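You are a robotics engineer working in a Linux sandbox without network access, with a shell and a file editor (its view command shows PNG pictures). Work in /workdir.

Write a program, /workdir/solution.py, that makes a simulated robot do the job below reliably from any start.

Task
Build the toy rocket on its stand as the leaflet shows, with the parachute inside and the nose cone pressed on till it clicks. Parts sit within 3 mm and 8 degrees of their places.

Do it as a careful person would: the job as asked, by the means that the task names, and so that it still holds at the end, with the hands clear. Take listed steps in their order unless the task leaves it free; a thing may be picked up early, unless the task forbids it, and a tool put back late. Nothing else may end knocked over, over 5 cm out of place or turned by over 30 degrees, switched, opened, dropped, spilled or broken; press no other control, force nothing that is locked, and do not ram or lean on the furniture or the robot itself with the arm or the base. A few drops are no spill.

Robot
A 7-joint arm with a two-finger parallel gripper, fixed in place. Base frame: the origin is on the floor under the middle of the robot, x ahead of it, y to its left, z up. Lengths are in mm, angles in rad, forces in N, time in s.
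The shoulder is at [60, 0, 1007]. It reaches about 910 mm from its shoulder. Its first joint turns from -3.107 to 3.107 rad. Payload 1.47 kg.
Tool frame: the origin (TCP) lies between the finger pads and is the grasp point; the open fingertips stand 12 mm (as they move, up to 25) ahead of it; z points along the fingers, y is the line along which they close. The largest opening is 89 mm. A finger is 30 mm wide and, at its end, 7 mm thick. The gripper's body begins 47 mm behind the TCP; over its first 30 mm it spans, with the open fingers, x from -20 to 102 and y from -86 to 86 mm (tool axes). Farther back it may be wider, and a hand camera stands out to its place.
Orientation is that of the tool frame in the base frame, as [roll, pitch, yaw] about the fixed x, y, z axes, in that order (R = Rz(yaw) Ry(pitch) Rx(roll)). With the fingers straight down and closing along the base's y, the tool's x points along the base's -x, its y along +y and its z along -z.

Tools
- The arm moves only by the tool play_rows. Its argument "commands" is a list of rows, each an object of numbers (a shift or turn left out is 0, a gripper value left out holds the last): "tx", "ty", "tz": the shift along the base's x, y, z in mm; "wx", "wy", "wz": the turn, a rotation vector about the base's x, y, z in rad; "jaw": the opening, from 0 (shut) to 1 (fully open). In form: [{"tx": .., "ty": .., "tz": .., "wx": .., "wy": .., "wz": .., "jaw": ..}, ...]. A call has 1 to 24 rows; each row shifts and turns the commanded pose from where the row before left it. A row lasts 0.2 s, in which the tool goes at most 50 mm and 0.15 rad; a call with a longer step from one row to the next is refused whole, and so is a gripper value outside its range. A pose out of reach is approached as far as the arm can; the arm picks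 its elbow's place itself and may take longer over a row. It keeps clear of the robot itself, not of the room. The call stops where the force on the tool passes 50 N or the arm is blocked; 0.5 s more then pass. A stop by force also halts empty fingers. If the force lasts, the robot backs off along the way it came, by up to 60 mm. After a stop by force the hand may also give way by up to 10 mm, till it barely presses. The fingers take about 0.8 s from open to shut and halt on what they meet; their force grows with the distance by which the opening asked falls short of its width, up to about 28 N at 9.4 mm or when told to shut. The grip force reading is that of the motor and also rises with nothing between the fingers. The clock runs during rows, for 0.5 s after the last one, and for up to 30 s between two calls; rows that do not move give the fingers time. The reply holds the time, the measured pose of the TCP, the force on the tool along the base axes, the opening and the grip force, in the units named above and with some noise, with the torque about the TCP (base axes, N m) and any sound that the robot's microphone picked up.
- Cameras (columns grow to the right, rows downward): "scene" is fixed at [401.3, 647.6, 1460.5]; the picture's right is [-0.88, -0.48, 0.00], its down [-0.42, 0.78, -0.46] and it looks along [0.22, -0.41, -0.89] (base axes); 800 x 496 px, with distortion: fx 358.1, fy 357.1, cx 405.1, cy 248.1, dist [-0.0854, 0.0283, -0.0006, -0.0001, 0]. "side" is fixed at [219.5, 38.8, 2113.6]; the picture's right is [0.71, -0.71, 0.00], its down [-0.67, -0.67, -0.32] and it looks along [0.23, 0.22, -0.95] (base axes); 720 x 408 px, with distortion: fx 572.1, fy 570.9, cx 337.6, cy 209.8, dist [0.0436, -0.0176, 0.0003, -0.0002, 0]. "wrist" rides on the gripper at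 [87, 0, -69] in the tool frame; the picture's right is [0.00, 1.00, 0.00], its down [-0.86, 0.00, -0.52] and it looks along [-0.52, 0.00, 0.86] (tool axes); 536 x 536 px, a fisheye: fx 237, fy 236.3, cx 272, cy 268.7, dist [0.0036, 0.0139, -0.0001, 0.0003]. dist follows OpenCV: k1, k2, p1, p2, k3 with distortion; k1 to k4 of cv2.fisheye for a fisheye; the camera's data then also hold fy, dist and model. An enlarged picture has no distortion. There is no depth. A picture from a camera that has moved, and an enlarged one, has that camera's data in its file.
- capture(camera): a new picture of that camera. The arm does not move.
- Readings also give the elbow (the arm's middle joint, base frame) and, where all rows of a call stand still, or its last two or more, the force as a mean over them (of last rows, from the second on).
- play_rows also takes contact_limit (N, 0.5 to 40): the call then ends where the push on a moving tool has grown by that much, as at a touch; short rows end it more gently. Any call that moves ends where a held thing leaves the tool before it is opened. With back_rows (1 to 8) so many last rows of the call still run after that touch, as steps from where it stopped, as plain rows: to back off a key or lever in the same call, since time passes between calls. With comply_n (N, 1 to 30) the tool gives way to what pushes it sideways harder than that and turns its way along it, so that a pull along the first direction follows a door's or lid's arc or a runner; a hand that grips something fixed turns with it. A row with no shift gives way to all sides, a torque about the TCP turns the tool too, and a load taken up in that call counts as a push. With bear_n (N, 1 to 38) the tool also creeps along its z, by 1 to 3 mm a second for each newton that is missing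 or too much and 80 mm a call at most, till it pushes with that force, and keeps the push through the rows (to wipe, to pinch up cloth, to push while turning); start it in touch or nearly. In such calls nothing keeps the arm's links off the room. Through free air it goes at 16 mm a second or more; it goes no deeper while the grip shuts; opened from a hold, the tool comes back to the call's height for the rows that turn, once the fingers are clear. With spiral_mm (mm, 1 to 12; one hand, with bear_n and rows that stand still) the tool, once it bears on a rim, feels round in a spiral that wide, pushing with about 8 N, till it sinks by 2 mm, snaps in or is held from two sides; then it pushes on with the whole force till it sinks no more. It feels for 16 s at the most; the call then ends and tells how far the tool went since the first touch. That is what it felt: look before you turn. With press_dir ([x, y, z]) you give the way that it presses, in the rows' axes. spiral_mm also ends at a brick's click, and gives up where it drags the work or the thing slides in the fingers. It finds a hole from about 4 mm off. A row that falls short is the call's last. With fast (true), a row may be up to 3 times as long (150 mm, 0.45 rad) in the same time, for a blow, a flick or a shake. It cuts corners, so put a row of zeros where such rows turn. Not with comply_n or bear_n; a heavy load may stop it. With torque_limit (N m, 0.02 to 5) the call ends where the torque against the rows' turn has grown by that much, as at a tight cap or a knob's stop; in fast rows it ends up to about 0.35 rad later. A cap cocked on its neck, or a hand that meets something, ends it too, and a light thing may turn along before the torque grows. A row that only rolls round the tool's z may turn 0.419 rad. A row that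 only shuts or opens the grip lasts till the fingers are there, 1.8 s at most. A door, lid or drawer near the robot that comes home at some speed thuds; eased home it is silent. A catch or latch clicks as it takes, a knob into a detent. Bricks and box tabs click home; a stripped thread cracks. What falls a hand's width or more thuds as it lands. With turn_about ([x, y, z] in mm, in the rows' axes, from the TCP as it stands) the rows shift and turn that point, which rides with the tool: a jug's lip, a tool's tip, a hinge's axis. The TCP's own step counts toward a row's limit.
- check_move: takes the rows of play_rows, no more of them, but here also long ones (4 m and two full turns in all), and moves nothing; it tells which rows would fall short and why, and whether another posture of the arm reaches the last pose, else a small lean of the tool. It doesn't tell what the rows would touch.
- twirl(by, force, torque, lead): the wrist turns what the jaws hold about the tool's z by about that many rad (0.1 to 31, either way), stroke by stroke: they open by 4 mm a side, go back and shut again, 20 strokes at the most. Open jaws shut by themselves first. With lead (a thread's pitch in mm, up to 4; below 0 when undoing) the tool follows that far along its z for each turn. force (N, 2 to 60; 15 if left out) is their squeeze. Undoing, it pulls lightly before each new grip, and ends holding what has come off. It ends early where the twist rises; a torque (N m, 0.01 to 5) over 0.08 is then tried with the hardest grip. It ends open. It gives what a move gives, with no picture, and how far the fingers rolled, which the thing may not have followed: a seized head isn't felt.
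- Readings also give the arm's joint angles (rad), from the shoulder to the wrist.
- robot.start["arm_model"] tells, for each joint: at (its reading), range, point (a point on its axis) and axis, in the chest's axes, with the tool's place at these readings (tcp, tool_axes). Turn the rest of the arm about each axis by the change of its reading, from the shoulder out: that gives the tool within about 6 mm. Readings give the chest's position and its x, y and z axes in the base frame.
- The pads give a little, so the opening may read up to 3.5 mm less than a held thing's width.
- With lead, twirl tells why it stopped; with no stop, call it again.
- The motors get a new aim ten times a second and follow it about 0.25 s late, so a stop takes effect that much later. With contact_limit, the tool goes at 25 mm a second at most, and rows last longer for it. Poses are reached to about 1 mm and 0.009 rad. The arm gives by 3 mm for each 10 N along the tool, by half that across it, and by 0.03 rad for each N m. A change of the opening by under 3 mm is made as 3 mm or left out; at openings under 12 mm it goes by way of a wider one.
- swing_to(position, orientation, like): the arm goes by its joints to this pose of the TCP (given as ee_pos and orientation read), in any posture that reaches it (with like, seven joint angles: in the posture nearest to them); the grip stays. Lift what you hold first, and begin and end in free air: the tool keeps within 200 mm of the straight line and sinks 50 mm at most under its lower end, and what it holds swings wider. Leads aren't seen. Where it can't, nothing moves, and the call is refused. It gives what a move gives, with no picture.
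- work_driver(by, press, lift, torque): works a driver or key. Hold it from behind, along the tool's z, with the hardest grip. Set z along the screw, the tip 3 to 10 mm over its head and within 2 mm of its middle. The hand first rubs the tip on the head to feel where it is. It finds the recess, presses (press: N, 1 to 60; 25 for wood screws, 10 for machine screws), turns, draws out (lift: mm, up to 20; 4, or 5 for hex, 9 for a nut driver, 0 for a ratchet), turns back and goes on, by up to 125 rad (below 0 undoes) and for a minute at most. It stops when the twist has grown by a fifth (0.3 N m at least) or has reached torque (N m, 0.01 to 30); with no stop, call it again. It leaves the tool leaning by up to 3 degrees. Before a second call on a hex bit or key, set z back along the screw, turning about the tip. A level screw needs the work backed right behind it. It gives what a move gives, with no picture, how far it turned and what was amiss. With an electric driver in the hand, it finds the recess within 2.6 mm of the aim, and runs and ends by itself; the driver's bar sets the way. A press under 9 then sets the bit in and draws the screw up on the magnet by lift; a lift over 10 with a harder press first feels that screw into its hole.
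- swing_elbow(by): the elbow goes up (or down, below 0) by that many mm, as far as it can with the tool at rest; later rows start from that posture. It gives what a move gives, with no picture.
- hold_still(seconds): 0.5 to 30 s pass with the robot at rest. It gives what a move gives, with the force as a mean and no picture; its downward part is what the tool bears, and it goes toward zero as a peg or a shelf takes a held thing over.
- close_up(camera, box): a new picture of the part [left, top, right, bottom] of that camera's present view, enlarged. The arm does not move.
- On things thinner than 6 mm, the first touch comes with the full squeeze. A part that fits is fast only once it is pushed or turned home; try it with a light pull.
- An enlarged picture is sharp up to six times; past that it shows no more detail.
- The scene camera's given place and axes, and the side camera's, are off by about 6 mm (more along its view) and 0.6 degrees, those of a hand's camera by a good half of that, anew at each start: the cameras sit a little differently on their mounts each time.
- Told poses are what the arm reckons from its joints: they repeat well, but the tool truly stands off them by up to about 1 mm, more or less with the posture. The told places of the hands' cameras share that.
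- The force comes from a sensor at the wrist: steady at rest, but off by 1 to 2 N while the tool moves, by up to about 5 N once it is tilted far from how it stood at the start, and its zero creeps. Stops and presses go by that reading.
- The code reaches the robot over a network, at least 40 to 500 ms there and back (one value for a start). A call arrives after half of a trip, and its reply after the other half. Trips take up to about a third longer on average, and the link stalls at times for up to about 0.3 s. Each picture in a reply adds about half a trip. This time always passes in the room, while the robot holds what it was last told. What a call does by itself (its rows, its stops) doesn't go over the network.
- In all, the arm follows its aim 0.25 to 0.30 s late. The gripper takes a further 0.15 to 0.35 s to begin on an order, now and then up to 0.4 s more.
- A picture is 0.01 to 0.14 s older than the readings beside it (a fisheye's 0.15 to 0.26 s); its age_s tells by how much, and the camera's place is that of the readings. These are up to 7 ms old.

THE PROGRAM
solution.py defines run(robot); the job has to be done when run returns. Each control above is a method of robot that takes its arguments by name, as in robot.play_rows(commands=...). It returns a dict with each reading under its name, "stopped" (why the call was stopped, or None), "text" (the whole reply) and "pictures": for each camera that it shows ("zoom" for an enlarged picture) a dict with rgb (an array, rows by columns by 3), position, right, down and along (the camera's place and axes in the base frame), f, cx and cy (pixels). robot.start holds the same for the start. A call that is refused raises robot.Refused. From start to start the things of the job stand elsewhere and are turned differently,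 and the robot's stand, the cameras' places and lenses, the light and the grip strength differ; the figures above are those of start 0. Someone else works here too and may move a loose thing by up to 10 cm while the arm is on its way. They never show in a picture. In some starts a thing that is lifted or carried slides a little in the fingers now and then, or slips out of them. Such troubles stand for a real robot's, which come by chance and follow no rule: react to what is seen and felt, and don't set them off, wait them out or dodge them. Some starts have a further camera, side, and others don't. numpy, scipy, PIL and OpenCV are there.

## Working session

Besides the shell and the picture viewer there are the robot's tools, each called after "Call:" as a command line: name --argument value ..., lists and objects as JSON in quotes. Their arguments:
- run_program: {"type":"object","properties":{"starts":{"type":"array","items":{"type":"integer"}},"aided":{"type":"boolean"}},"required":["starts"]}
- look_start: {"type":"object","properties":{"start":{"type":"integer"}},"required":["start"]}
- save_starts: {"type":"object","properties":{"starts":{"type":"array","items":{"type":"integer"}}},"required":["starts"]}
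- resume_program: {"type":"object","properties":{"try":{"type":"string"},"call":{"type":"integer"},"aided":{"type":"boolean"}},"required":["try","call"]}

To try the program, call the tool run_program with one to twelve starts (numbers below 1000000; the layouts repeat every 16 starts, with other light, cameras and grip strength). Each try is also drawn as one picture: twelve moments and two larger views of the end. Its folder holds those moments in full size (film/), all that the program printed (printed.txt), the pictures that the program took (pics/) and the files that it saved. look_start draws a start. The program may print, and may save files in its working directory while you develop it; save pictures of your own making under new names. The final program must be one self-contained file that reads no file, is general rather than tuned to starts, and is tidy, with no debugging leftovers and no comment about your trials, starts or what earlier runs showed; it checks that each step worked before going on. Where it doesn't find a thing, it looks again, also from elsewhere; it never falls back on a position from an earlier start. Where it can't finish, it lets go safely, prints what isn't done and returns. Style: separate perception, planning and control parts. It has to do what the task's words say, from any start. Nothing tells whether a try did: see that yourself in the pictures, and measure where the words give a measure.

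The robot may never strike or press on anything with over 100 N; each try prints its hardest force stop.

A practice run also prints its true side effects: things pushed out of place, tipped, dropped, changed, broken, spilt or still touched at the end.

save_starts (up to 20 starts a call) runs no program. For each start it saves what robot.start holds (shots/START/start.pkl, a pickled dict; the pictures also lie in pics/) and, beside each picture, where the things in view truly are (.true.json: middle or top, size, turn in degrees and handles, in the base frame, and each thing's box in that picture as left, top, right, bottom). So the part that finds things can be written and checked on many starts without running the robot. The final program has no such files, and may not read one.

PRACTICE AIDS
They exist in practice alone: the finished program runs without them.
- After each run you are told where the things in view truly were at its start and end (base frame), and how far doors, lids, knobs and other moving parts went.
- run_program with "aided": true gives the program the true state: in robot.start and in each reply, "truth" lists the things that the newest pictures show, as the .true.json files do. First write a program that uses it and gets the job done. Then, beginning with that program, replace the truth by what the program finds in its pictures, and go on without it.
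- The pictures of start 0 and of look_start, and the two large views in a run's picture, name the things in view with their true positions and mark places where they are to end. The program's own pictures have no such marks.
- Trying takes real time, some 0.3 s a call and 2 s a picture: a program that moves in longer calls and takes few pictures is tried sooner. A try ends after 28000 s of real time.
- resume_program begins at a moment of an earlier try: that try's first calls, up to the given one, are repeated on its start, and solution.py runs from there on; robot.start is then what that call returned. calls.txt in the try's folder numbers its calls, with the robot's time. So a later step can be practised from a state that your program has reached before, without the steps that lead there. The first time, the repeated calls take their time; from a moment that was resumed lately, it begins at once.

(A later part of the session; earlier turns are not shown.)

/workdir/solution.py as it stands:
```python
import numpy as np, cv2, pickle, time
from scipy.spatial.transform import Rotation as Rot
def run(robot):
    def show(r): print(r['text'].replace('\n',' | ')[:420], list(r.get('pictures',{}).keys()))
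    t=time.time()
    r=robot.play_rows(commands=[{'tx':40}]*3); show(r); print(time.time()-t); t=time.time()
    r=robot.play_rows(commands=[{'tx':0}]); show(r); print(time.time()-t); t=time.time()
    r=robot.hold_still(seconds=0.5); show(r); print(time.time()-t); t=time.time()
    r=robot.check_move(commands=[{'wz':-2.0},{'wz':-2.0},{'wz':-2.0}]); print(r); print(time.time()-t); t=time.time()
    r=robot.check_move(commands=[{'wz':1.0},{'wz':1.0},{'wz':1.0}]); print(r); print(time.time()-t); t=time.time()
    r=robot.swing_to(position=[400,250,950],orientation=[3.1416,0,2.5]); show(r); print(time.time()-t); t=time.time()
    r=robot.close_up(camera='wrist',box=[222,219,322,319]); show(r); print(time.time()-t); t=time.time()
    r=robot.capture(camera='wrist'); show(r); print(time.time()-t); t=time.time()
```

```bash
mkdir -p /workdir/dev; cd /workdir; cat > dev/base0.py <<'EOF'
import numpy as np, cv2, pickle, time, json
from scipy.spatial.transform import Rotation as Rot
def down(yaw, tilt=0.0):
    return (Rot.from_euler('xyz',[np.pi,0,yaw])*Rot.from_euler('y',tilt)).as_matrix()
class Arm:
    def __init__(s, robot):
        s.r=robot; s.last=robot.start; s.log=[]
    @property
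    def p(s): return np.array(s.last['ee_pos'],float)
    @property
    def R(s): return Rot.from_euler('xyz',s.last['orientation']).as_matrix()
    def show(s,tag=''):
        l=s.last; print(tag,l.get('t'),l['ee_pos'],l['orientation'],'F',l.get('mean force',l['ft_force']),'T',l['ft_torque'],'w',l['width'],l['finger_force'],'q',l['joint angles'],l['stopped'], [x for x in l['text'].split('\n') if ':' not in x or x.split(':')[0] not in ('t','ee_pos','orientation','ft_force','ft_torque','width','finger_force','joint angles','elbow','chest position','chest axes','mean force',"joints allow a turn about the tool's z of")])
    def rows(s,rows,**k):
        s.last=s.r.play_rows(commands=rows,**k); return s.last
    def move(s,p=None,R=None,jaw=None,step=40,settle=2,**k):
        d=np.zeros(3) if p is None else np.array(p,float)-s.p
        w=np.zeros(3) if R is None else Rot.from_matrix(R@s.R.T).as_rotvec()
        n=int(max(1,np.ceil(np.linalg.norm(d)/step),np.ceil(np.linalg.norm(w)/0.14)))
        row=dict(zip(('tx','ty','tz','wx','wy','wz'),map(float,np.r_[d,w]/n)))
        if jaw is not None: row['jaw']=jaw
        rows=[row]*n+[{'tx':0}]*settle
        while rows:
            s.rows(rows[:24],**k); rows=rows[24:]
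            if s.last['stopped']: s.show('STOP'); break
    def swing(s,p,R,like=None):
        k={} if like is None else {'like':list(map(float,like))}
        s.last=s.r.swing_to(position=list(map(float,p)),orientation=list(map(float,Rot.from_matrix(R).as_euler('xyz'))),**k)
    def still(s,t=0.5): s.last=s.r.hold_still(seconds=t)
    def pix(s,P):
        q=s.R.T@(np.array(P,float)-s.p)-np.array([87,0,-69.])
        x,y,z=q[1],q@[-0.8558,0,-0.5174],q@[-0.5174,0,0.8558]
        r=np.hypot(x,y); th=np.arctan2(r,z)
        return np.array([272+237*th*x/r,268.7+236.3*th*y/r]),np.linalg.norm(q)
    def keep(s,name,p):
        s.log.append(dict(name=name,pic=p,ee=s.last['ee_pos'],ori=s.last['orientation'],width=s.last['width']))
        pickle.dump(s.log,open('log.pkl','wb'))
    def zoom(s,P,half,name):
        (u,v),d=s.pix(P); h=max(237*half/d,30)
        p=s.r.close_up(camera='wrist',box=[float(np.clip(a,0,536)) for a in (u-h,v-h,u+h,v+h)])['pictures']['zoom']
        s.keep(name,p); return p
    def cap(s,name,cam='wrist'):
        p=s.r.capture(camera=cam)['pictures'][cam]; s.keep(name,p); return p
EOF
cat dev/base0.py > solution.py; cat >> solution.py <<'EOF'
def run(robot):
    a=Arm(robot)
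    T={}
    for t in robot.start['truth']: T.setdefault(t['name'],[]).append(t)
    def orbit(name,c,top,half,yaws,cz):
        a.move([a.p[0],a.p[1],980])
        for i,y in enumerate(yaws):
            R=down(y)
            if i==0: a.move([c[0],c[1],980],R)
            a.move(np.array([c[0],c[1],top+25])+R[:,0]*15,R); a.show(name)
            a.zoom([c[0],c[1],cz],half,f'{name}{i}')
    c=T['tail section'][0]['centre']
    orbit('tail',c,813,42,[2.9,2.0,1.1,0.2,-0.7,-1.6],785)
    a.cap('full')
    a.zoom([c[0],c[1],803],18,'spigot')
    c=T['rocket fin'][0]['centre']; y=np.radians(-47)
    orbit('fin',c,803,38,[y-np.pi/2+0.3,y-0.7,y,y+0.7,y+np.pi/2,y+2.4,y+np.pi],780)
    c=T['nose cone'][0]['centre']; y=np.radians(-97)
    orbit('nose',c,783,48,[y+np.pi+0.8,y+np.pi,y+np.pi/2,y+0.3],760)
    c=T['body tube'][0]['centre']
    orbit('tube',c,835,50,[0.2,1.5,2.8],795)
    c=T['rolled parachute'][0]['centre']
    orbit('chute',c,802,40,[2.8,1.5],775)
    c=T['rocket stand'][0]['centre']
    orbit('stand',c,796,36,[1.5,2.3,3.1],775)
    a.zoom(c,75,'standall')
    a.move([a.p[0]-100,a.p[1]-100,980])
    a.cap('open')
    a.rows([{'jaw':0.5}]); a.show(); a.cap('half')
    a.rows([{'jaw':0.0}]); a.show(); a.cap('shut')
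    a.zoom(a.p,30,'shutzoom')
EOF
```

```text
(no output)
```

Call:
run_program --starts '[0]' --aided true

```text
start 0: the program ran to its end; ended at 95 s after 72 calls; force stops 0; side effects: none; picture: runs/005_start0/film.png
truly, at the start (base frame, mm): rocket stand middle [438.0, 677.0, 768.0], turned 8.0 degrees; tail section middle [432.0, 241.0, 776.0], turned -119.0 degrees; rocket fin middle [606.0, 178.0, 778.0], turned -47.0 degrees; rocket fin middle [653.0, 221.0, 778.0], turned -47.0 degrees; rocket fin middle [663.0, 116.0, 778.0], turned -47.0 degrees; rocket fin middle [710.0, 159.0, 778.0], turned -47.0 degrees; body tube middle [422.0, 502.0, 787.0], turned 139.0 degrees; rolled parachute middle [336.0, 565.0, 771.0], turned 167.0 degrees; nose cone middle [309.0, 334.0, 759.0], turned -97.0 degrees
truly, at the end (base frame, mm): rocket stand middle [438.0, 677.0, 768.0], turned 8.0 degrees; tail section middle [492.0, 237.0, 776.0], turned -119.0 degrees; rocket fin middle [606.0, 178.0, 778.0], turned -47.0 degrees; rocket fin middle [653.0, 221.0, 778.0], turned -47.0 degrees; rocket fin middle [663.0, 116.0, 778.0], turned -47.0 degrees; rocket fin middle [710.0, 159.0, 778.0], turned -47.0 degrees; body tube middle [422.0, 502.0, 787.0], turned 139.0 degrees; rolled parachute middle [336.0, 565.0, 771.0], turned 167.0 degrees; nose cone middle [309.0, 334.0, 759.0], turned -97.0 degrees
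443] F [0.1, -0.14, -0.5] T [0.02, 0.02, 0.0] w 88.8 0.2 q [0.731, 0.143, 0.216, 2.386, -0.059, 0.618, -0.452] None []
nose 54.2 [324.1, 331.7, 808.1] [3.142, 0.0, -0.117] F [-0.16, -0.21, -0.4] T [0.02, -0.03, 0.0] w 88.8 0.1 q [0.81, 0.124, 0.089, 2.409, -0.019, 0.609, 1.03] None []
nose 57.5 [311.6, 319.6, 808.4] [-3.138, 0.002, -1.395] F [-0.07, 0.08, -0.39] T [-0.02, 0.0, 0.01] w 88.8 0.1 q [0.878, 0.073, 0.026, 2.473, -0.007, 0.592, 2.304] None []
tube 65.2 [437.0, 505.5, 860.1] [-3.136, 0.0, 0.203] F [-0.06, -0.05, -0.47] T [0.06, -0.04, 0.0] w 88.8 0.0 q [0.915, 0.646, 0.019, 1.445, -0.009, 1.049, 0.731] None []
tube 68.5 [423.0, 516.7, 860.3] [-3.142, -0.002, 1.499] F [-0.14, -0.29, -0.41] T [0.04, -0.03, 0.0] w 88.8 0.1 q [0.763, 0.667, 0.265, 1.435, -0.185, 1.065, -0.436] None []
tube 71.8 [407.9, 506.0, 861.0] [3.136, 0.002, 2.801] F [-0.15, -0.28, -0.12] T [0.03, -0.02, 0.0] w 88.8 0.1 q [0.571, 0.646, 0.518, 1.536, -0.351, 1.047, -1.623] None []
chute 77.5 [321.2, 570.4, 826.6] [3.142, -0.002, 2.801] F [-0.06, -0.05, -0.53] T [0.05, 0.01, 0.0] w 88.8 0.1 q [0.752, 0.75, 0.525, 1.477, -0.408, 1.026, -1.428] None []
chute 80.8 [338.0, 580.8, 826.9] [-3.138, -0.002, 1.504] F [-0.16, -0.26, -0.35] T [0.03, -0.02, 0.0] w 88.8 0.1 q [0.922, 0.759, 0.283, 1.384, -0.22, 1.03, -0.26] None []
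stand 85.1 [373.2, 613.8, 971.1] [3.141, 0.002, 1.501] F [0.4, 0.0, -0.8] T [0.01, 0.06, 0.0] w 88.8 0.1 q [1.056, 1.066, 0.213, 0.398, -0.187, 1.686, -0.363] None ['out of reach, approached as far as the arm can: row 1 (row 1: the arm is stretched; short by 29.0 mm and 0.0 rad)']
stand 86.2 [375.8, 616.6, 962.3] [3.14, -0.002, 1.544] F [-0.2, -0.5, -0.2] T [0.08, -0.03, 0.0] w 88.8 0.1 q [1.052, 1.08, 0.213, 0.401, -0.19, 1.667, -0.408] None ['out of reach, approached as far as the arm can: row 1 (row 1: the arm is stretched; short by 20.0 mm and 0.087 rad)']
stand 87.5 [378.5, 619.5, 948.6] [3.141, 0.0, 1.672] F [-0.1, -0.5, -0.4] T [0.07, -0.01, 0.0] w 88.8 0.1 q [1.054, 1.121, 0.225, 0.367, -0.204, 1.663, -0.536] None ['out of reach, approached as far as the arm can: row 2 (row 2: the arm is stretched; short by 14.0 mm and 0.122 rad)']
 92.0 [278.1, 519.6, 980.6] [3.14, -0.002, 1.67] F [-0.11, -0.18, -0.29] T [0.02, -0.02, 0.0] w 44.4 0.0 q [0.909, 0.319, 0.314, 1.609, -0.105, 1.229, -0.429] None []
 94.2 [278.1, 519.6, 980.6] [3.14, 0.0, 1.67] F [-0.11, -0.2, -0.27] T [0.02, -0.01, 0.0] w 0.0 18.5 q [0.909, 0.319, 0.314, 1.609, -0.105, 1.229, -0.429] None []
```

```bash
cd /workdir; cat > dev/mont.py <<'EOF'
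import sys,pickle,cv2,numpy as np,re
def mont(ims,cols,out):
    h=max(i.shape[0] for i in ims); w=max(i.shape[1] for i in ims)
    ims=[cv2.copyMakeBorder(i,0,h-i.shape[0],0,w-i.shape[1],cv2.BORDER_CONSTANT) for i in ims]
    while len(ims)%cols: ims.append(np.zeros_like(ims[0]))
    cv2.imwrite(out,np.vstack([np.hstack(ims[j:j+cols]) for j in range(0,len(ims),cols)]))
if __name__=='__main__':
    log=pickle.load(open(sys.argv[1]+'/log.pkl','rb'))
    ims=[]
    for e in log:
        if re.fullmatch(sys.argv[2],e['name']):
            im=e['pic']['rgb'][:,:,::-1].copy(); cv2.putText(im,e['name'],(5,20),0,0.6,(0,255,255),2); ims.append(im)
    mont(ims,int(sys.argv[3]) if len(sys.argv)>3 else 3,'/workdir/view/m.png')
EOF
python3 dev/mont.py runs/005_start0 'fin.*|tail0|full' 3; head -c 3000 runs/005_start0/printed.txt
```

```text
tail 6.1 [417.7, 244.5, 838.4] [-3.14, 0.0, 2.902] F [0.14, 0.32, -0.48] T [0.01, -0.01, 0.0] w 88.8 0.2 q [0.981, 0.087, -0.38, 2.353, 0.049, 0.71, -2.339] None []
tail 8.8 [426.1, 254.7, 838.0] [-3.14, -0.002, 2.0] F [-0.21, -0.13, -0.26] T [0.0, -0.05, 0.0] w 88.8 0.0 q [1.096, 0.134, -0.49, 2.304, 0.098, 0.723, -1.464] None []
tail 11.5 [438.4, 255.2, 838.0] [3.138, 0.002, 1.096] F [-0.35, 0.08, -0.41] T [-0.03, -0.07, 0.0] w 88.8 0.0 q [1.127, 0.171, -0.539, 2.267, 0.126, 0.731, -0.593] None []
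tail 14.2 [447.0, 243.0, 837.8] [3.141, 0.002, 0.199] F [0.03, 0.16, -0.26] T [-0.03, 0.01, 0.0] w 88.8 0.1 q [1.246, 0.195, -0.693, 2.26, 0.185, 0.742, 0.227] None []
tail 16.9 [442.9, 231.4, 837.6] [3.138, -0.005, -0.696] F [-0.04, -0.28, -0.09] T [0.02, -0.02, 0.0] w 88.8 0.1 q [1.379, 0.185, -0.84, 2.295, 0.197, 0.733, 1.096] None []
tail 19.6 [432.2, 226.0, 838.6] [-3.138, 0.004, -1.604] F [-0.15, -0.25, -0.33] T [0.01, -0.02, -0.01] w 88.8 0.1 q [1.487, 0.143, -0.942, 2.347, 0.178, 0.714, 2.018] None []
fin 26.1 [598.2, 165.1, 827.9] [3.138, -0.004, -2.093] F [-0.11, 0.18, -1.05] T [0.03, -0.03, 0.0] w 88.8 0.1 q [1.049, 0.688, -0.897, 1.787, 0.635, 0.988, 1.984] None []
fin 28.4 [606.9, 163.4, 827.5] [-3.14, 0.0, -1.52] F [0.22, 0.01, -0.28] T [-0.02, 0.02, 0.0] w 88.8 0.0 q [0.944, 0.648, -0.777, 1.766, 0.545, 0.953, 1.463] None []
fin 30.7 [616.5, 166.9, 828.4] [-3.141, -0.004, -0.824] F [-0.16, 0.11, -0.36] T [-0.04, -0.01, 0.0] w 88.8 0.0 q [0.817, 0.621, -0.627, 1.724, 0.433, 0.939, 0.841] None []
fin 33.2 [620.3, 175.7, 827.6] [3.139, 0.002, -0.121] F [-0.39, -0.08, -0.13] T [0.02, -0.06, 0.0] w 88.8 0.0 q [0.724, 0.609, -0.504, 1.695, 0.351, 0.932, 0.202] None []
fin 35.9 [617.8, 188.5, 828.9] [-3.14, 0.005, 0.75] F [-0.17, -0.29, -0.33] T [0.03, -0.02, -0.01] w 88.8 0.1 q [0.595, 0.576, -0.321, 1.689, 0.216, 0.918, -0.56] None []
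fin 38.4 [605.2, 192.5, 827.8] [-3.14, 0.002, 1.578] F [-0.12, -0.07, -0.42] T [0.02, -0.03, 0.0] w 88.8 0.0 q [0.499, 0.525, -0.185, 1.752, 0.119, 0.878, -1.314] None []
fin 40.9 [595.4, 189.3, 827.8] [-3.14, -0.002, 2.327] F [-0.1, -0.29, -0.09] T [0.03, -0.03, 0.0] w 88.8 0.0 q [0.401, 0.489, -0.07, 1.801, 0.044, 0.857, -2.016] None []
nose 48.0 [300.5, 345.3, 807.6] [-3.14, -0.002, 2.248] F [0.28, 0.06, -0.76] T [-0.01, -0.01, -0.01] w 88.8 0.0 q [0.677, 0.122, 0.281, 2.419, -0.056, 0.607, -1.244] None []
nose 50.5 [310.4, 348.7, 807.8] [3.139, 0.003, 1.443] F [0.1, -0.14, -0.5] T [0.02, 0.02, 0.0] w 88.8 0.2 q [0.731, 0.143, 0.216, 2.386, -0.059, 0.618, -0.452] None []
nose 54.2 [324.1, 331.7, 808.1] [3.142, 0.0, -0.117] F [-0.16, -0.21, -0.4] T [0.02, -0.03, 0.0] w 88.8 0.1 q [0.81, 0.124, 0.089, 2.409, -0.019, 0.609, 1.03] None []
nose 57.5 [311.6, 319.6, 808.4] [-3.138, 0.002, -1.395] F [-0.07, 0.08, -0.39] T [-0.02, 0.0, 0.01] w 88.8 0.1 q [0.878, 0.073, 0.026, 2.473, -0.007, 0.592, 2.304] None []
tube 65.2 [437.0, 505.5, 860.1] [-3.136, 0.0, 0.203] F [-0.06, -0.05, -0.47] T [0.06, -0.04, 0.0] w 88.8 0
```

View /workdir/view/m.png

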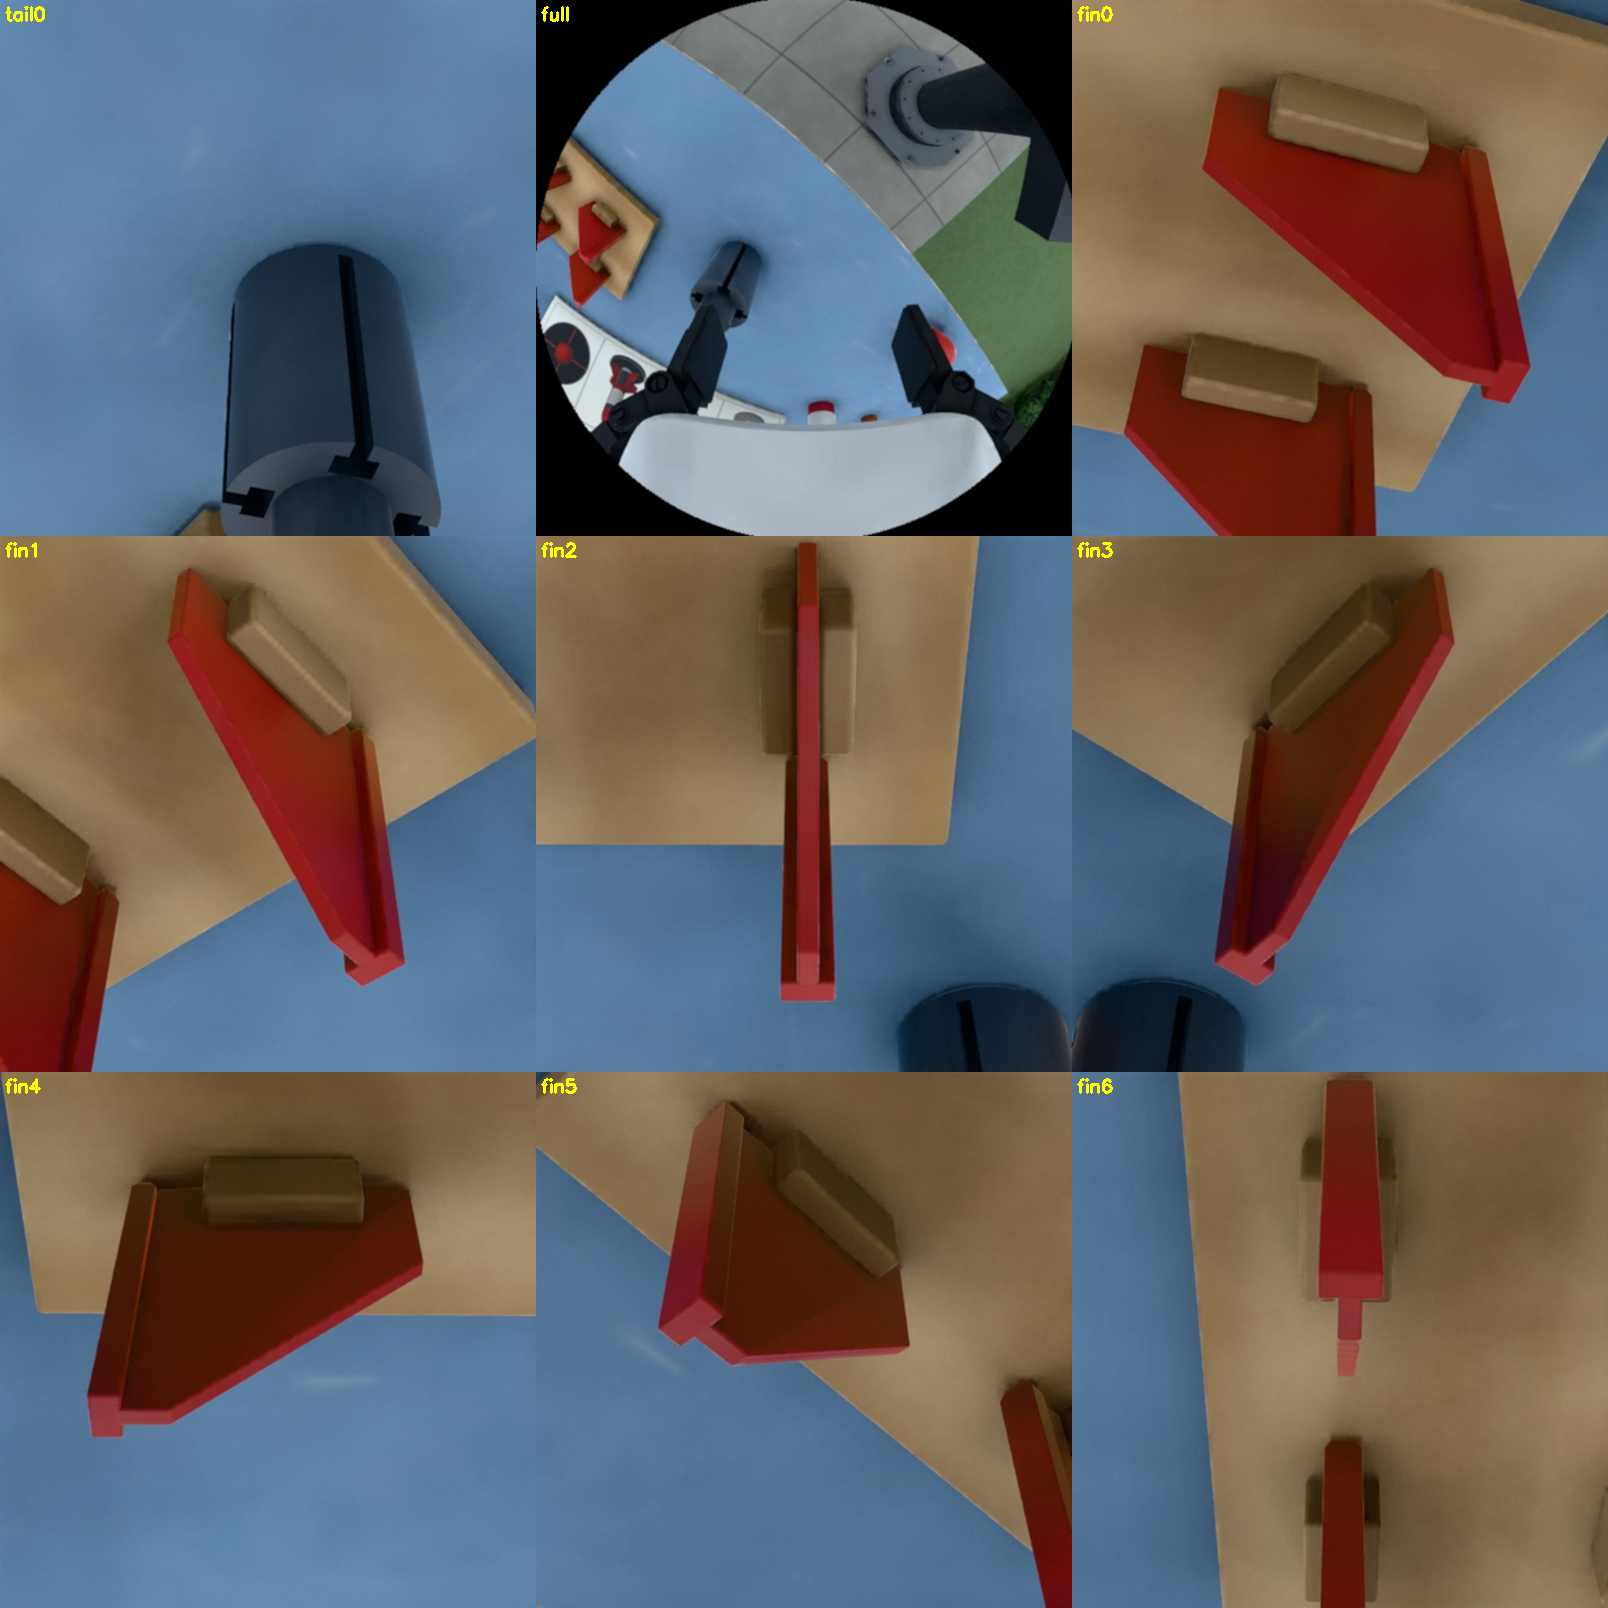

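```bash
cd /workdir; python3 dev/mont.py runs/005_start0 'nose[012]|tube[01]|chute0|stand2|shut|shutzoom' 3
```

```text
(no output)
```

View /workdir/view/m.png

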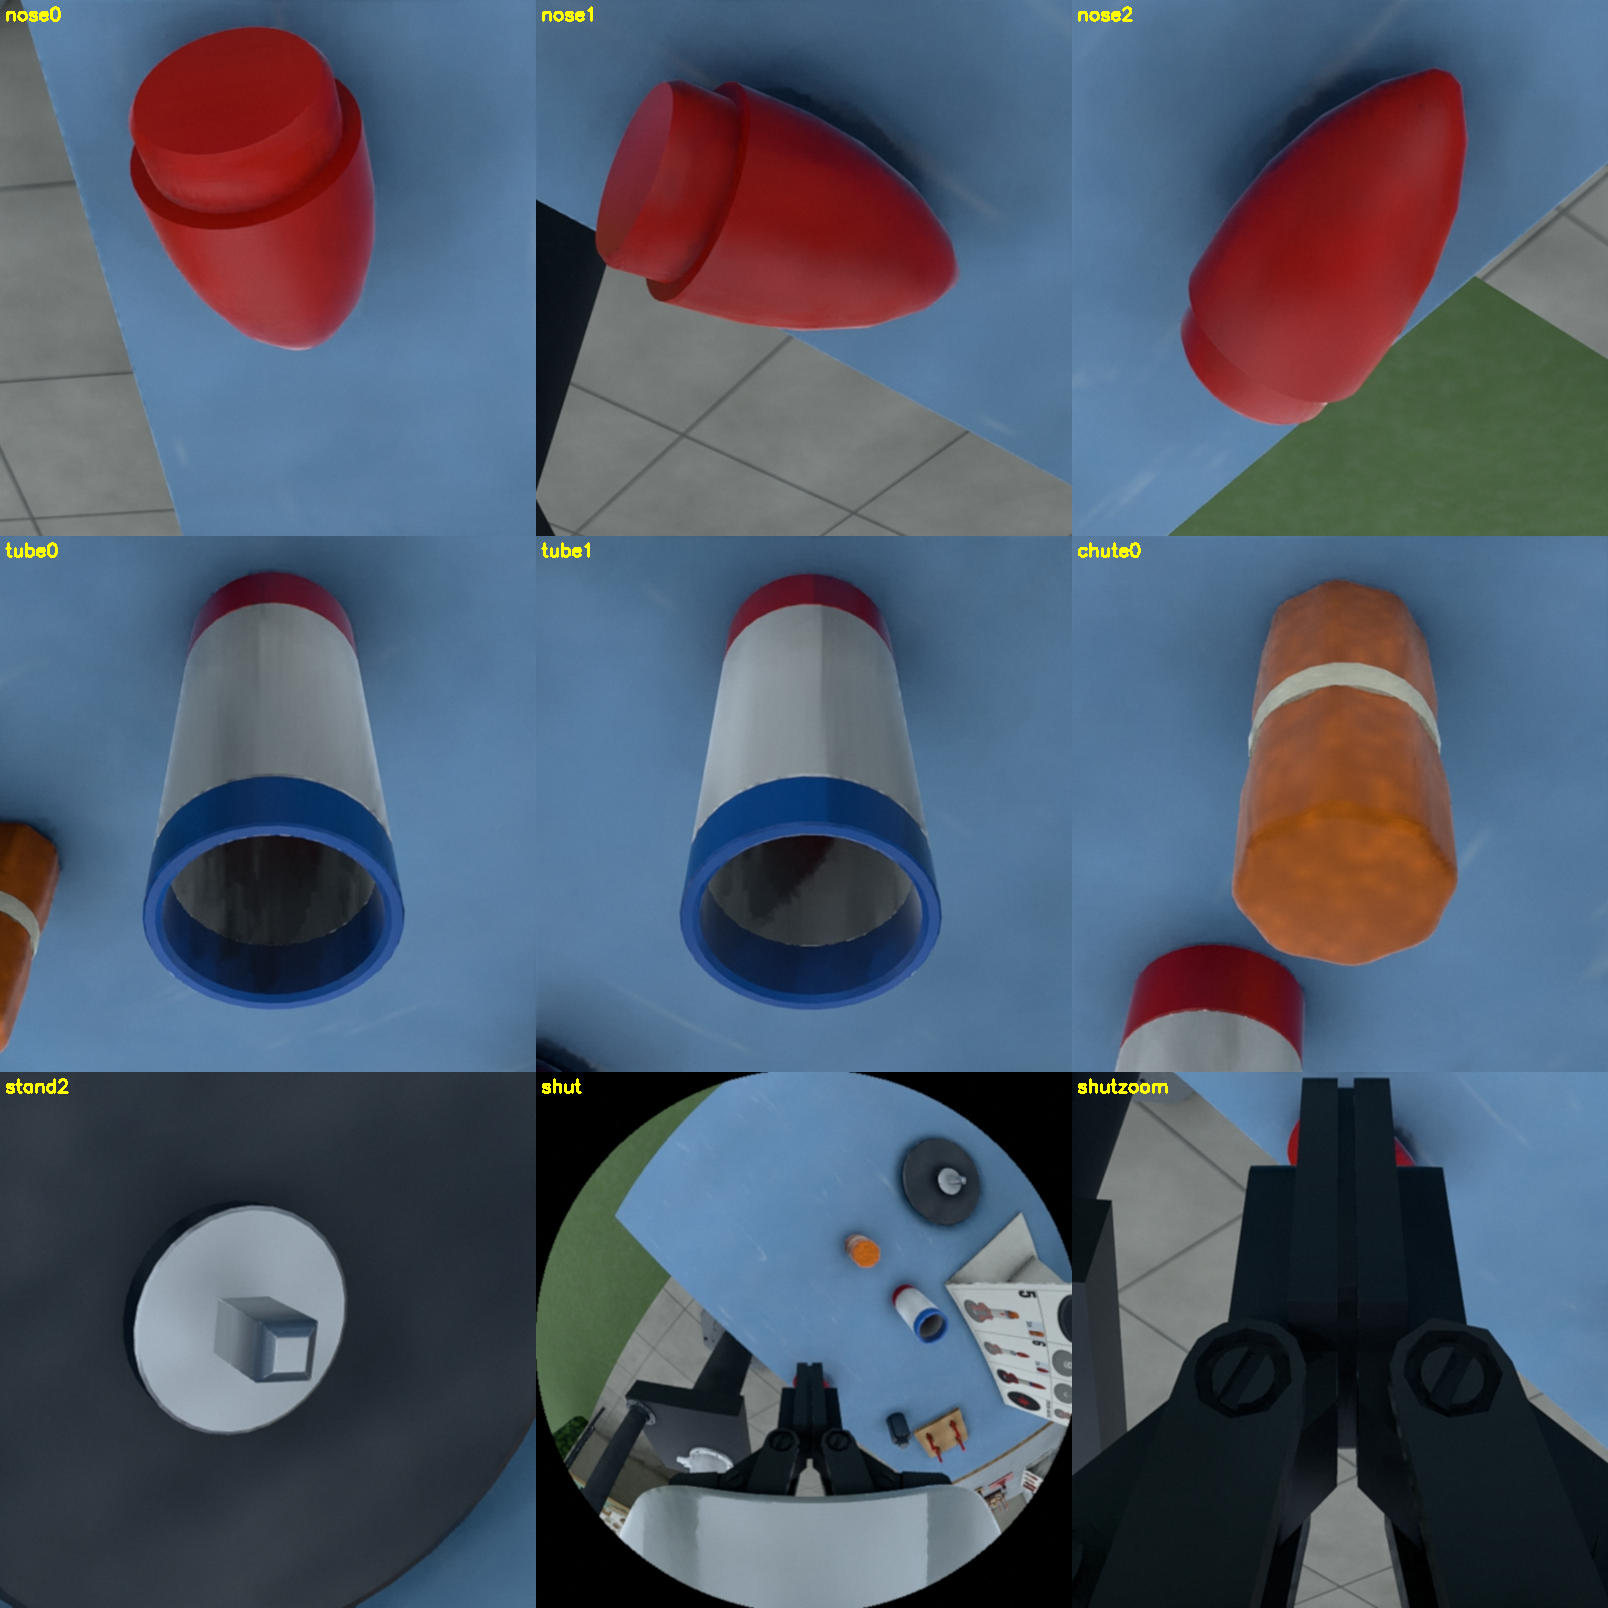

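```bash
cd /workdir; cat dev/base0.py > solution.py; cat >> solution.py <<'EOF'
def run(robot):
    a=Arm(robot)
    def truth(name,k=0):
        r=robot.capture(camera='scene')
        return [t for t in r['truth'] if t['name']==name][k]
    def orbit(name,key,top,half,views,cz,k=0):
        a.move([a.p[0],a.p[1],960])
        c=truth(key,k)['centre']
        for i,(y,tilt,dx,dz) in enumerate(views):
            R=down(y,tilt)
            if i==0:
                a.move([c[0],c[1],960],R); a.move([c[0],c[1],top+30],R); c=truth(key,k)['centre']
            a.move(np.array([c[0],c[1],top+dz])+down(y)[:,0]*dx,R,settle=4); a.show(name)
            a.zoom([c[0],c[1],cz],half,f'{name}{i}')
        return c
    V=[(2.9,0,15,25),(2.0,0,-40,25),(1.1,0,-70,60),(0.2,0,15,25),(-0.7,0,40,25),(-1.6,0,0,80)]
    c=orbit('tail','tail section',813,44,V[:5]+[(-0.7,-0.45,30,15),(-0.2,0.45,-50,30),(0.9,0.4,0,25),(2.0,-0.45,30,15)],783)
    a.zoom([c[0],c[1],803],18,'spigot')
    c=orbit('stand','rocket stand',796,70,[(2.9,0,0,25),(2.0,0,-40,25),(1.1,0,-70,60),(0.2,0,0,25),(-0.7,0,0,40),(-0.7,0.4,0,40),(-1.6,0,-30,30),(-1.6,-0.4,0,30)],760)
    a.move([c[0],c[1],821],down(-1.0),settle=4); a.zoom([c[0],c[1],778],28,'peg0')
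    a.move([c[0],c[1],821],down(0.3),settle=4); a.zoom([c[0],c[1],778],28,'peg1')
    a.move([c[0],c[1],821],down(2.0),settle=4); a.zoom([c[0],c[1],778],28,'peg2')
    orbit('tube','body tube',835,55,[(2.8,0,0,25),(1.5,0,-85,25),(0.2,0,0,25),(-0.5,-0.4,40,15)],795)
    orbit('nose','nose cone',783,48,[(-0.9,0,-30,40),(0,0,-60,30),(0.9,0,0,30),(1.8,0,-30,30),(2.7,0,0,30)],760)
    orbit('chute','rolled parachute',802,42,[(2.8,0,15,25),(1.5,0,-60,25),(2.0,-0.4,30,15)],775)
    y=np.radians(-50)
    orbit('fin','rocket fin',803,40,[(y+3.1,0,0,25),(y+2.3,0,-40,25),(y+1.57,-0.4,30,15),(y+0.7,0,-60,40),(y,0,15,25),(y-0.8,0,0,25)],780)
    a.move([a.p[0],a.p[1],900]); a.move([380,200,860],down(2.5),settle=4)
    for j in (1.0,0.75,0.5,0.25,0.0):
        a.rows([{'jaw':j}]); a.still(); a.show('jaw')
        w=a.last['width']
        for s in ((-1,1) if j>0.3 else (0,)):
            a.zoom(a.p+a.R@[8,s*w/2,0],32,f'finger{j}_{s}')
        a.cap(f'fingers{j}')
    for d in (0.2,0.2,0.2,0.5,-0.2,-0.2,-0.5,-1,1):
        a.rows([{'tx':d},{'tx':0},{'tx':0}]); print(d,a.p,a.last['orientation'])
    for d in (-2,-2,-2,-5,-5):
        a.rows([{'tz':d},{'tx':0},{'tx':0}]); print('z',d,a.p,a.last['orientation'])
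    for d in (0.003,0.003,-0.003,-0.006):
        a.rows([{'wy':d},{'tx':0},{'tx':0}]); print('wy',d,a.p,a.last['orientation'])
EOF
```

```text
(no output)
```

Call:
run_program --starts '[3]' --aided true

```text
start 3: the program ran to its end; ended at 180 s after 150 calls; force stops 0; side effects: none; picture: runs/006_start3/film.png
truly, at the start (base frame, mm): rocket stand middle [473.0, 423.0, 768.0], turned 48.0 degrees; tail section middle [246.0, 431.0, 776.0], turned -156.0 degrees; rocket fin middle [505.0, 101.0, 778.0], turned -50.0 degrees; rocket fin middle [555.0, 142.0, 778.0], turned -50.0 degrees; rocket fin middle [559.0, 37.0, 778.0], turned -50.0 degrees; rocket fin middle [608.0, 77.0, 778.0], turned -50.0 degrees; body tube middle [338.0, 542.0, 787.0], turned 72.0 degrees; rolled parachute middle [590.0, 253.0, 771.0], turned -138.0 degrees; nose cone middle [379.0, 341.0, 759.0], turned -12.0 degrees
truly, at the end (base frame, mm): rocket stand middle [473.0, 423.0, 768.0], turned 48.0 degrees; tail section middle [246.0, 431.0, 776.0], turned -156.0 degrees; rocket fin middle [505.0, 101.0, 778.0], turned -50.0 degrees; rocket fin middle [555.0, 142.0, 778.0], turned -50.0 degrees; rocket fin middle [559.0, 37.0, 778.0], turned -50.0 degrees; rocket fin middle [608.0, 77.0, 778.0], turned -50.0 degrees; body tube middle [338.0, 542.0, 787.0], turned 72.0 degrees; rolled parachute middle [521.0, 233.0, 771.0], turned -151.0 degrees; nose cone middle [379.0, 341.0, 759.0], turned -12.0 degrees; fin holder middle [556.0, 90.0, 752.0], turned -50.0 degrees
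 0.02] w 88.8 0.0 q [0.81, 0.171, -0.672, 2.32, 0.164, 0.696, -1.415] None []
fin 130.3 [527.9, 120.3, 818.5] [3.134, 0.398, 0.693] F [-0.15, 0.42, 0.2] T [-0.03, -0.05, 0.05] w 88.8 0.1 q [0.911, 0.634, -0.707, 1.763, 0.227, 1.251, -0.572] None []
fin 133.2 [446.2, 111.5, 842.2] [-3.14, 0.005, -0.166] F [-0.14, 0.15, 0.21] T [-0.03, -0.03, 0.02] w 88.8 0.0 q [1.332, -0.04, -1.052, 2.459, -0.049, 0.705, 0.483] None []
fin 135.9 [514.4, 89.0, 828.4] [-3.141, -0.005, -0.876] F [-0.07, 0.11, 0.23] T [-0.01, -0.04, 0.04] w 88.8 0.0 q [1.201, 0.354, -1.026, 2.234, 0.436, 0.764, 0.756] None []
fin 138.6 [504.7, 100.7, 828.1] [-3.14, 0.002, -1.672] F [-0.14, 0.26, 0.18] T [-0.04, -0.05, 0.03] w 88.8 0.2 q [1.388, 0.443, -1.197, 2.248, 0.585, 0.81, 1.471] None []
jaw 145.8 [394.5, 187.7, 864.3] [3.142, -0.002, 2.749] F [-0.15, 0.04, 0.04] T [-0.02, -0.04, 0.03] w 88.8 0.1 q [1.751, 2.053, -2.086, 2.363, 1.588, 2.262, 3.056] None []
jaw 148.8 [394.6, 187.7, 864.3] [3.142, -0.002, 2.749] F [-0.18, 0.06, 0.03] T [-0.02, -0.05, 0.03] w 66.8 0.0 q [1.751, 2.053, -2.087, 2.363, 1.588, 2.262, 3.056] None []
jaw 151.3 [394.6, 187.7, 864.3] [3.142, -0.002, 2.749] F [-0.22, 0.06, 0.06] T [0.0, -0.06, 0.03] w 44.9 0.0 q [1.751, 2.053, -2.086, 2.363, 1.588, 2.262, 3.056] None []
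jaw 153.9 [394.6, 187.7, 864.3] [3.142, -0.002, 2.749] F [-0.24, 0.05, 0.1] T [-0.02, -0.05, 0.03] w 22.1 0.0 q [1.751, 2.053, -2.086, 2.363, 1.588, 2.262, 3.056] None []
jaw 156.4 [394.6, 187.7, 864.3] [3.142, -0.002, 2.749] F [-0.26, 0.11, 0.09] T [-0.03, -0.05, 0.03] w 0.0 22.5 q [1.751, 2.053, -2.087, 2.363, 1.588, 2.262, 3.056] None []
0.2 [395.1 187.7 864.3] [3.142, -0.002, 2.749]
0.2 [395.1 187.7 864.3] [3.142, -0.002, 2.749]
0.2 [395.1 187.6 864.3] [3.142, -0.002, 2.749]
0.5 [395.1 187.6 864.3] [3.142, -0.002, 2.749]
-0.2 [395.1 187.6 864.3] [3.142, -0.002, 2.749]
-0.2 [395.1 187.6 864.3] [3.142, -0.002, 2.749]
-0.5 [395.1 187.6 864.3] [3.142, -0.002, 2.749]
-1 [394.2 188.  864.3] [3.142, -0.002, 2.749]
1 [395.1 187.7 864.3] [3.142, -0.002, 2.749]
z -2 [394.8 187.3 862.2] [3.142, -0.002, 2.749]
z -2 [394.7 187.8 861.1] [3.142, -0.002, 2.749]
z -2 [394.9 188.  859. ] [3.142, -0.002, 2.749]
z -5 [395.1 186.4 854.3] [-3.141, -0.002, 2.756]
z -5 [395.1 186.4 854.3] [-3.141, -0.002, 2.756]
wy 0.003 [395.1 186.5 854.3] [-3.141, -0.002, 2.756]
wy 0.003 [395.  186.2 854. ] [-3.141, -0.005, 2.756]
wy -0.003 [395.1 186.2 854.1] [-3.141, -0.005, 2.756]
wy -0.006 [395.1 186.1 854. ] [-3.14, 0.003, 2.756]
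```

```bash
cd /workdir; python3 dev/mont.py runs/006_start3 'tail[1256]|spigot|peg0|finger1.0_1|finger0.5_1|finger0.0_0' 3
```

```text
(no output)
```

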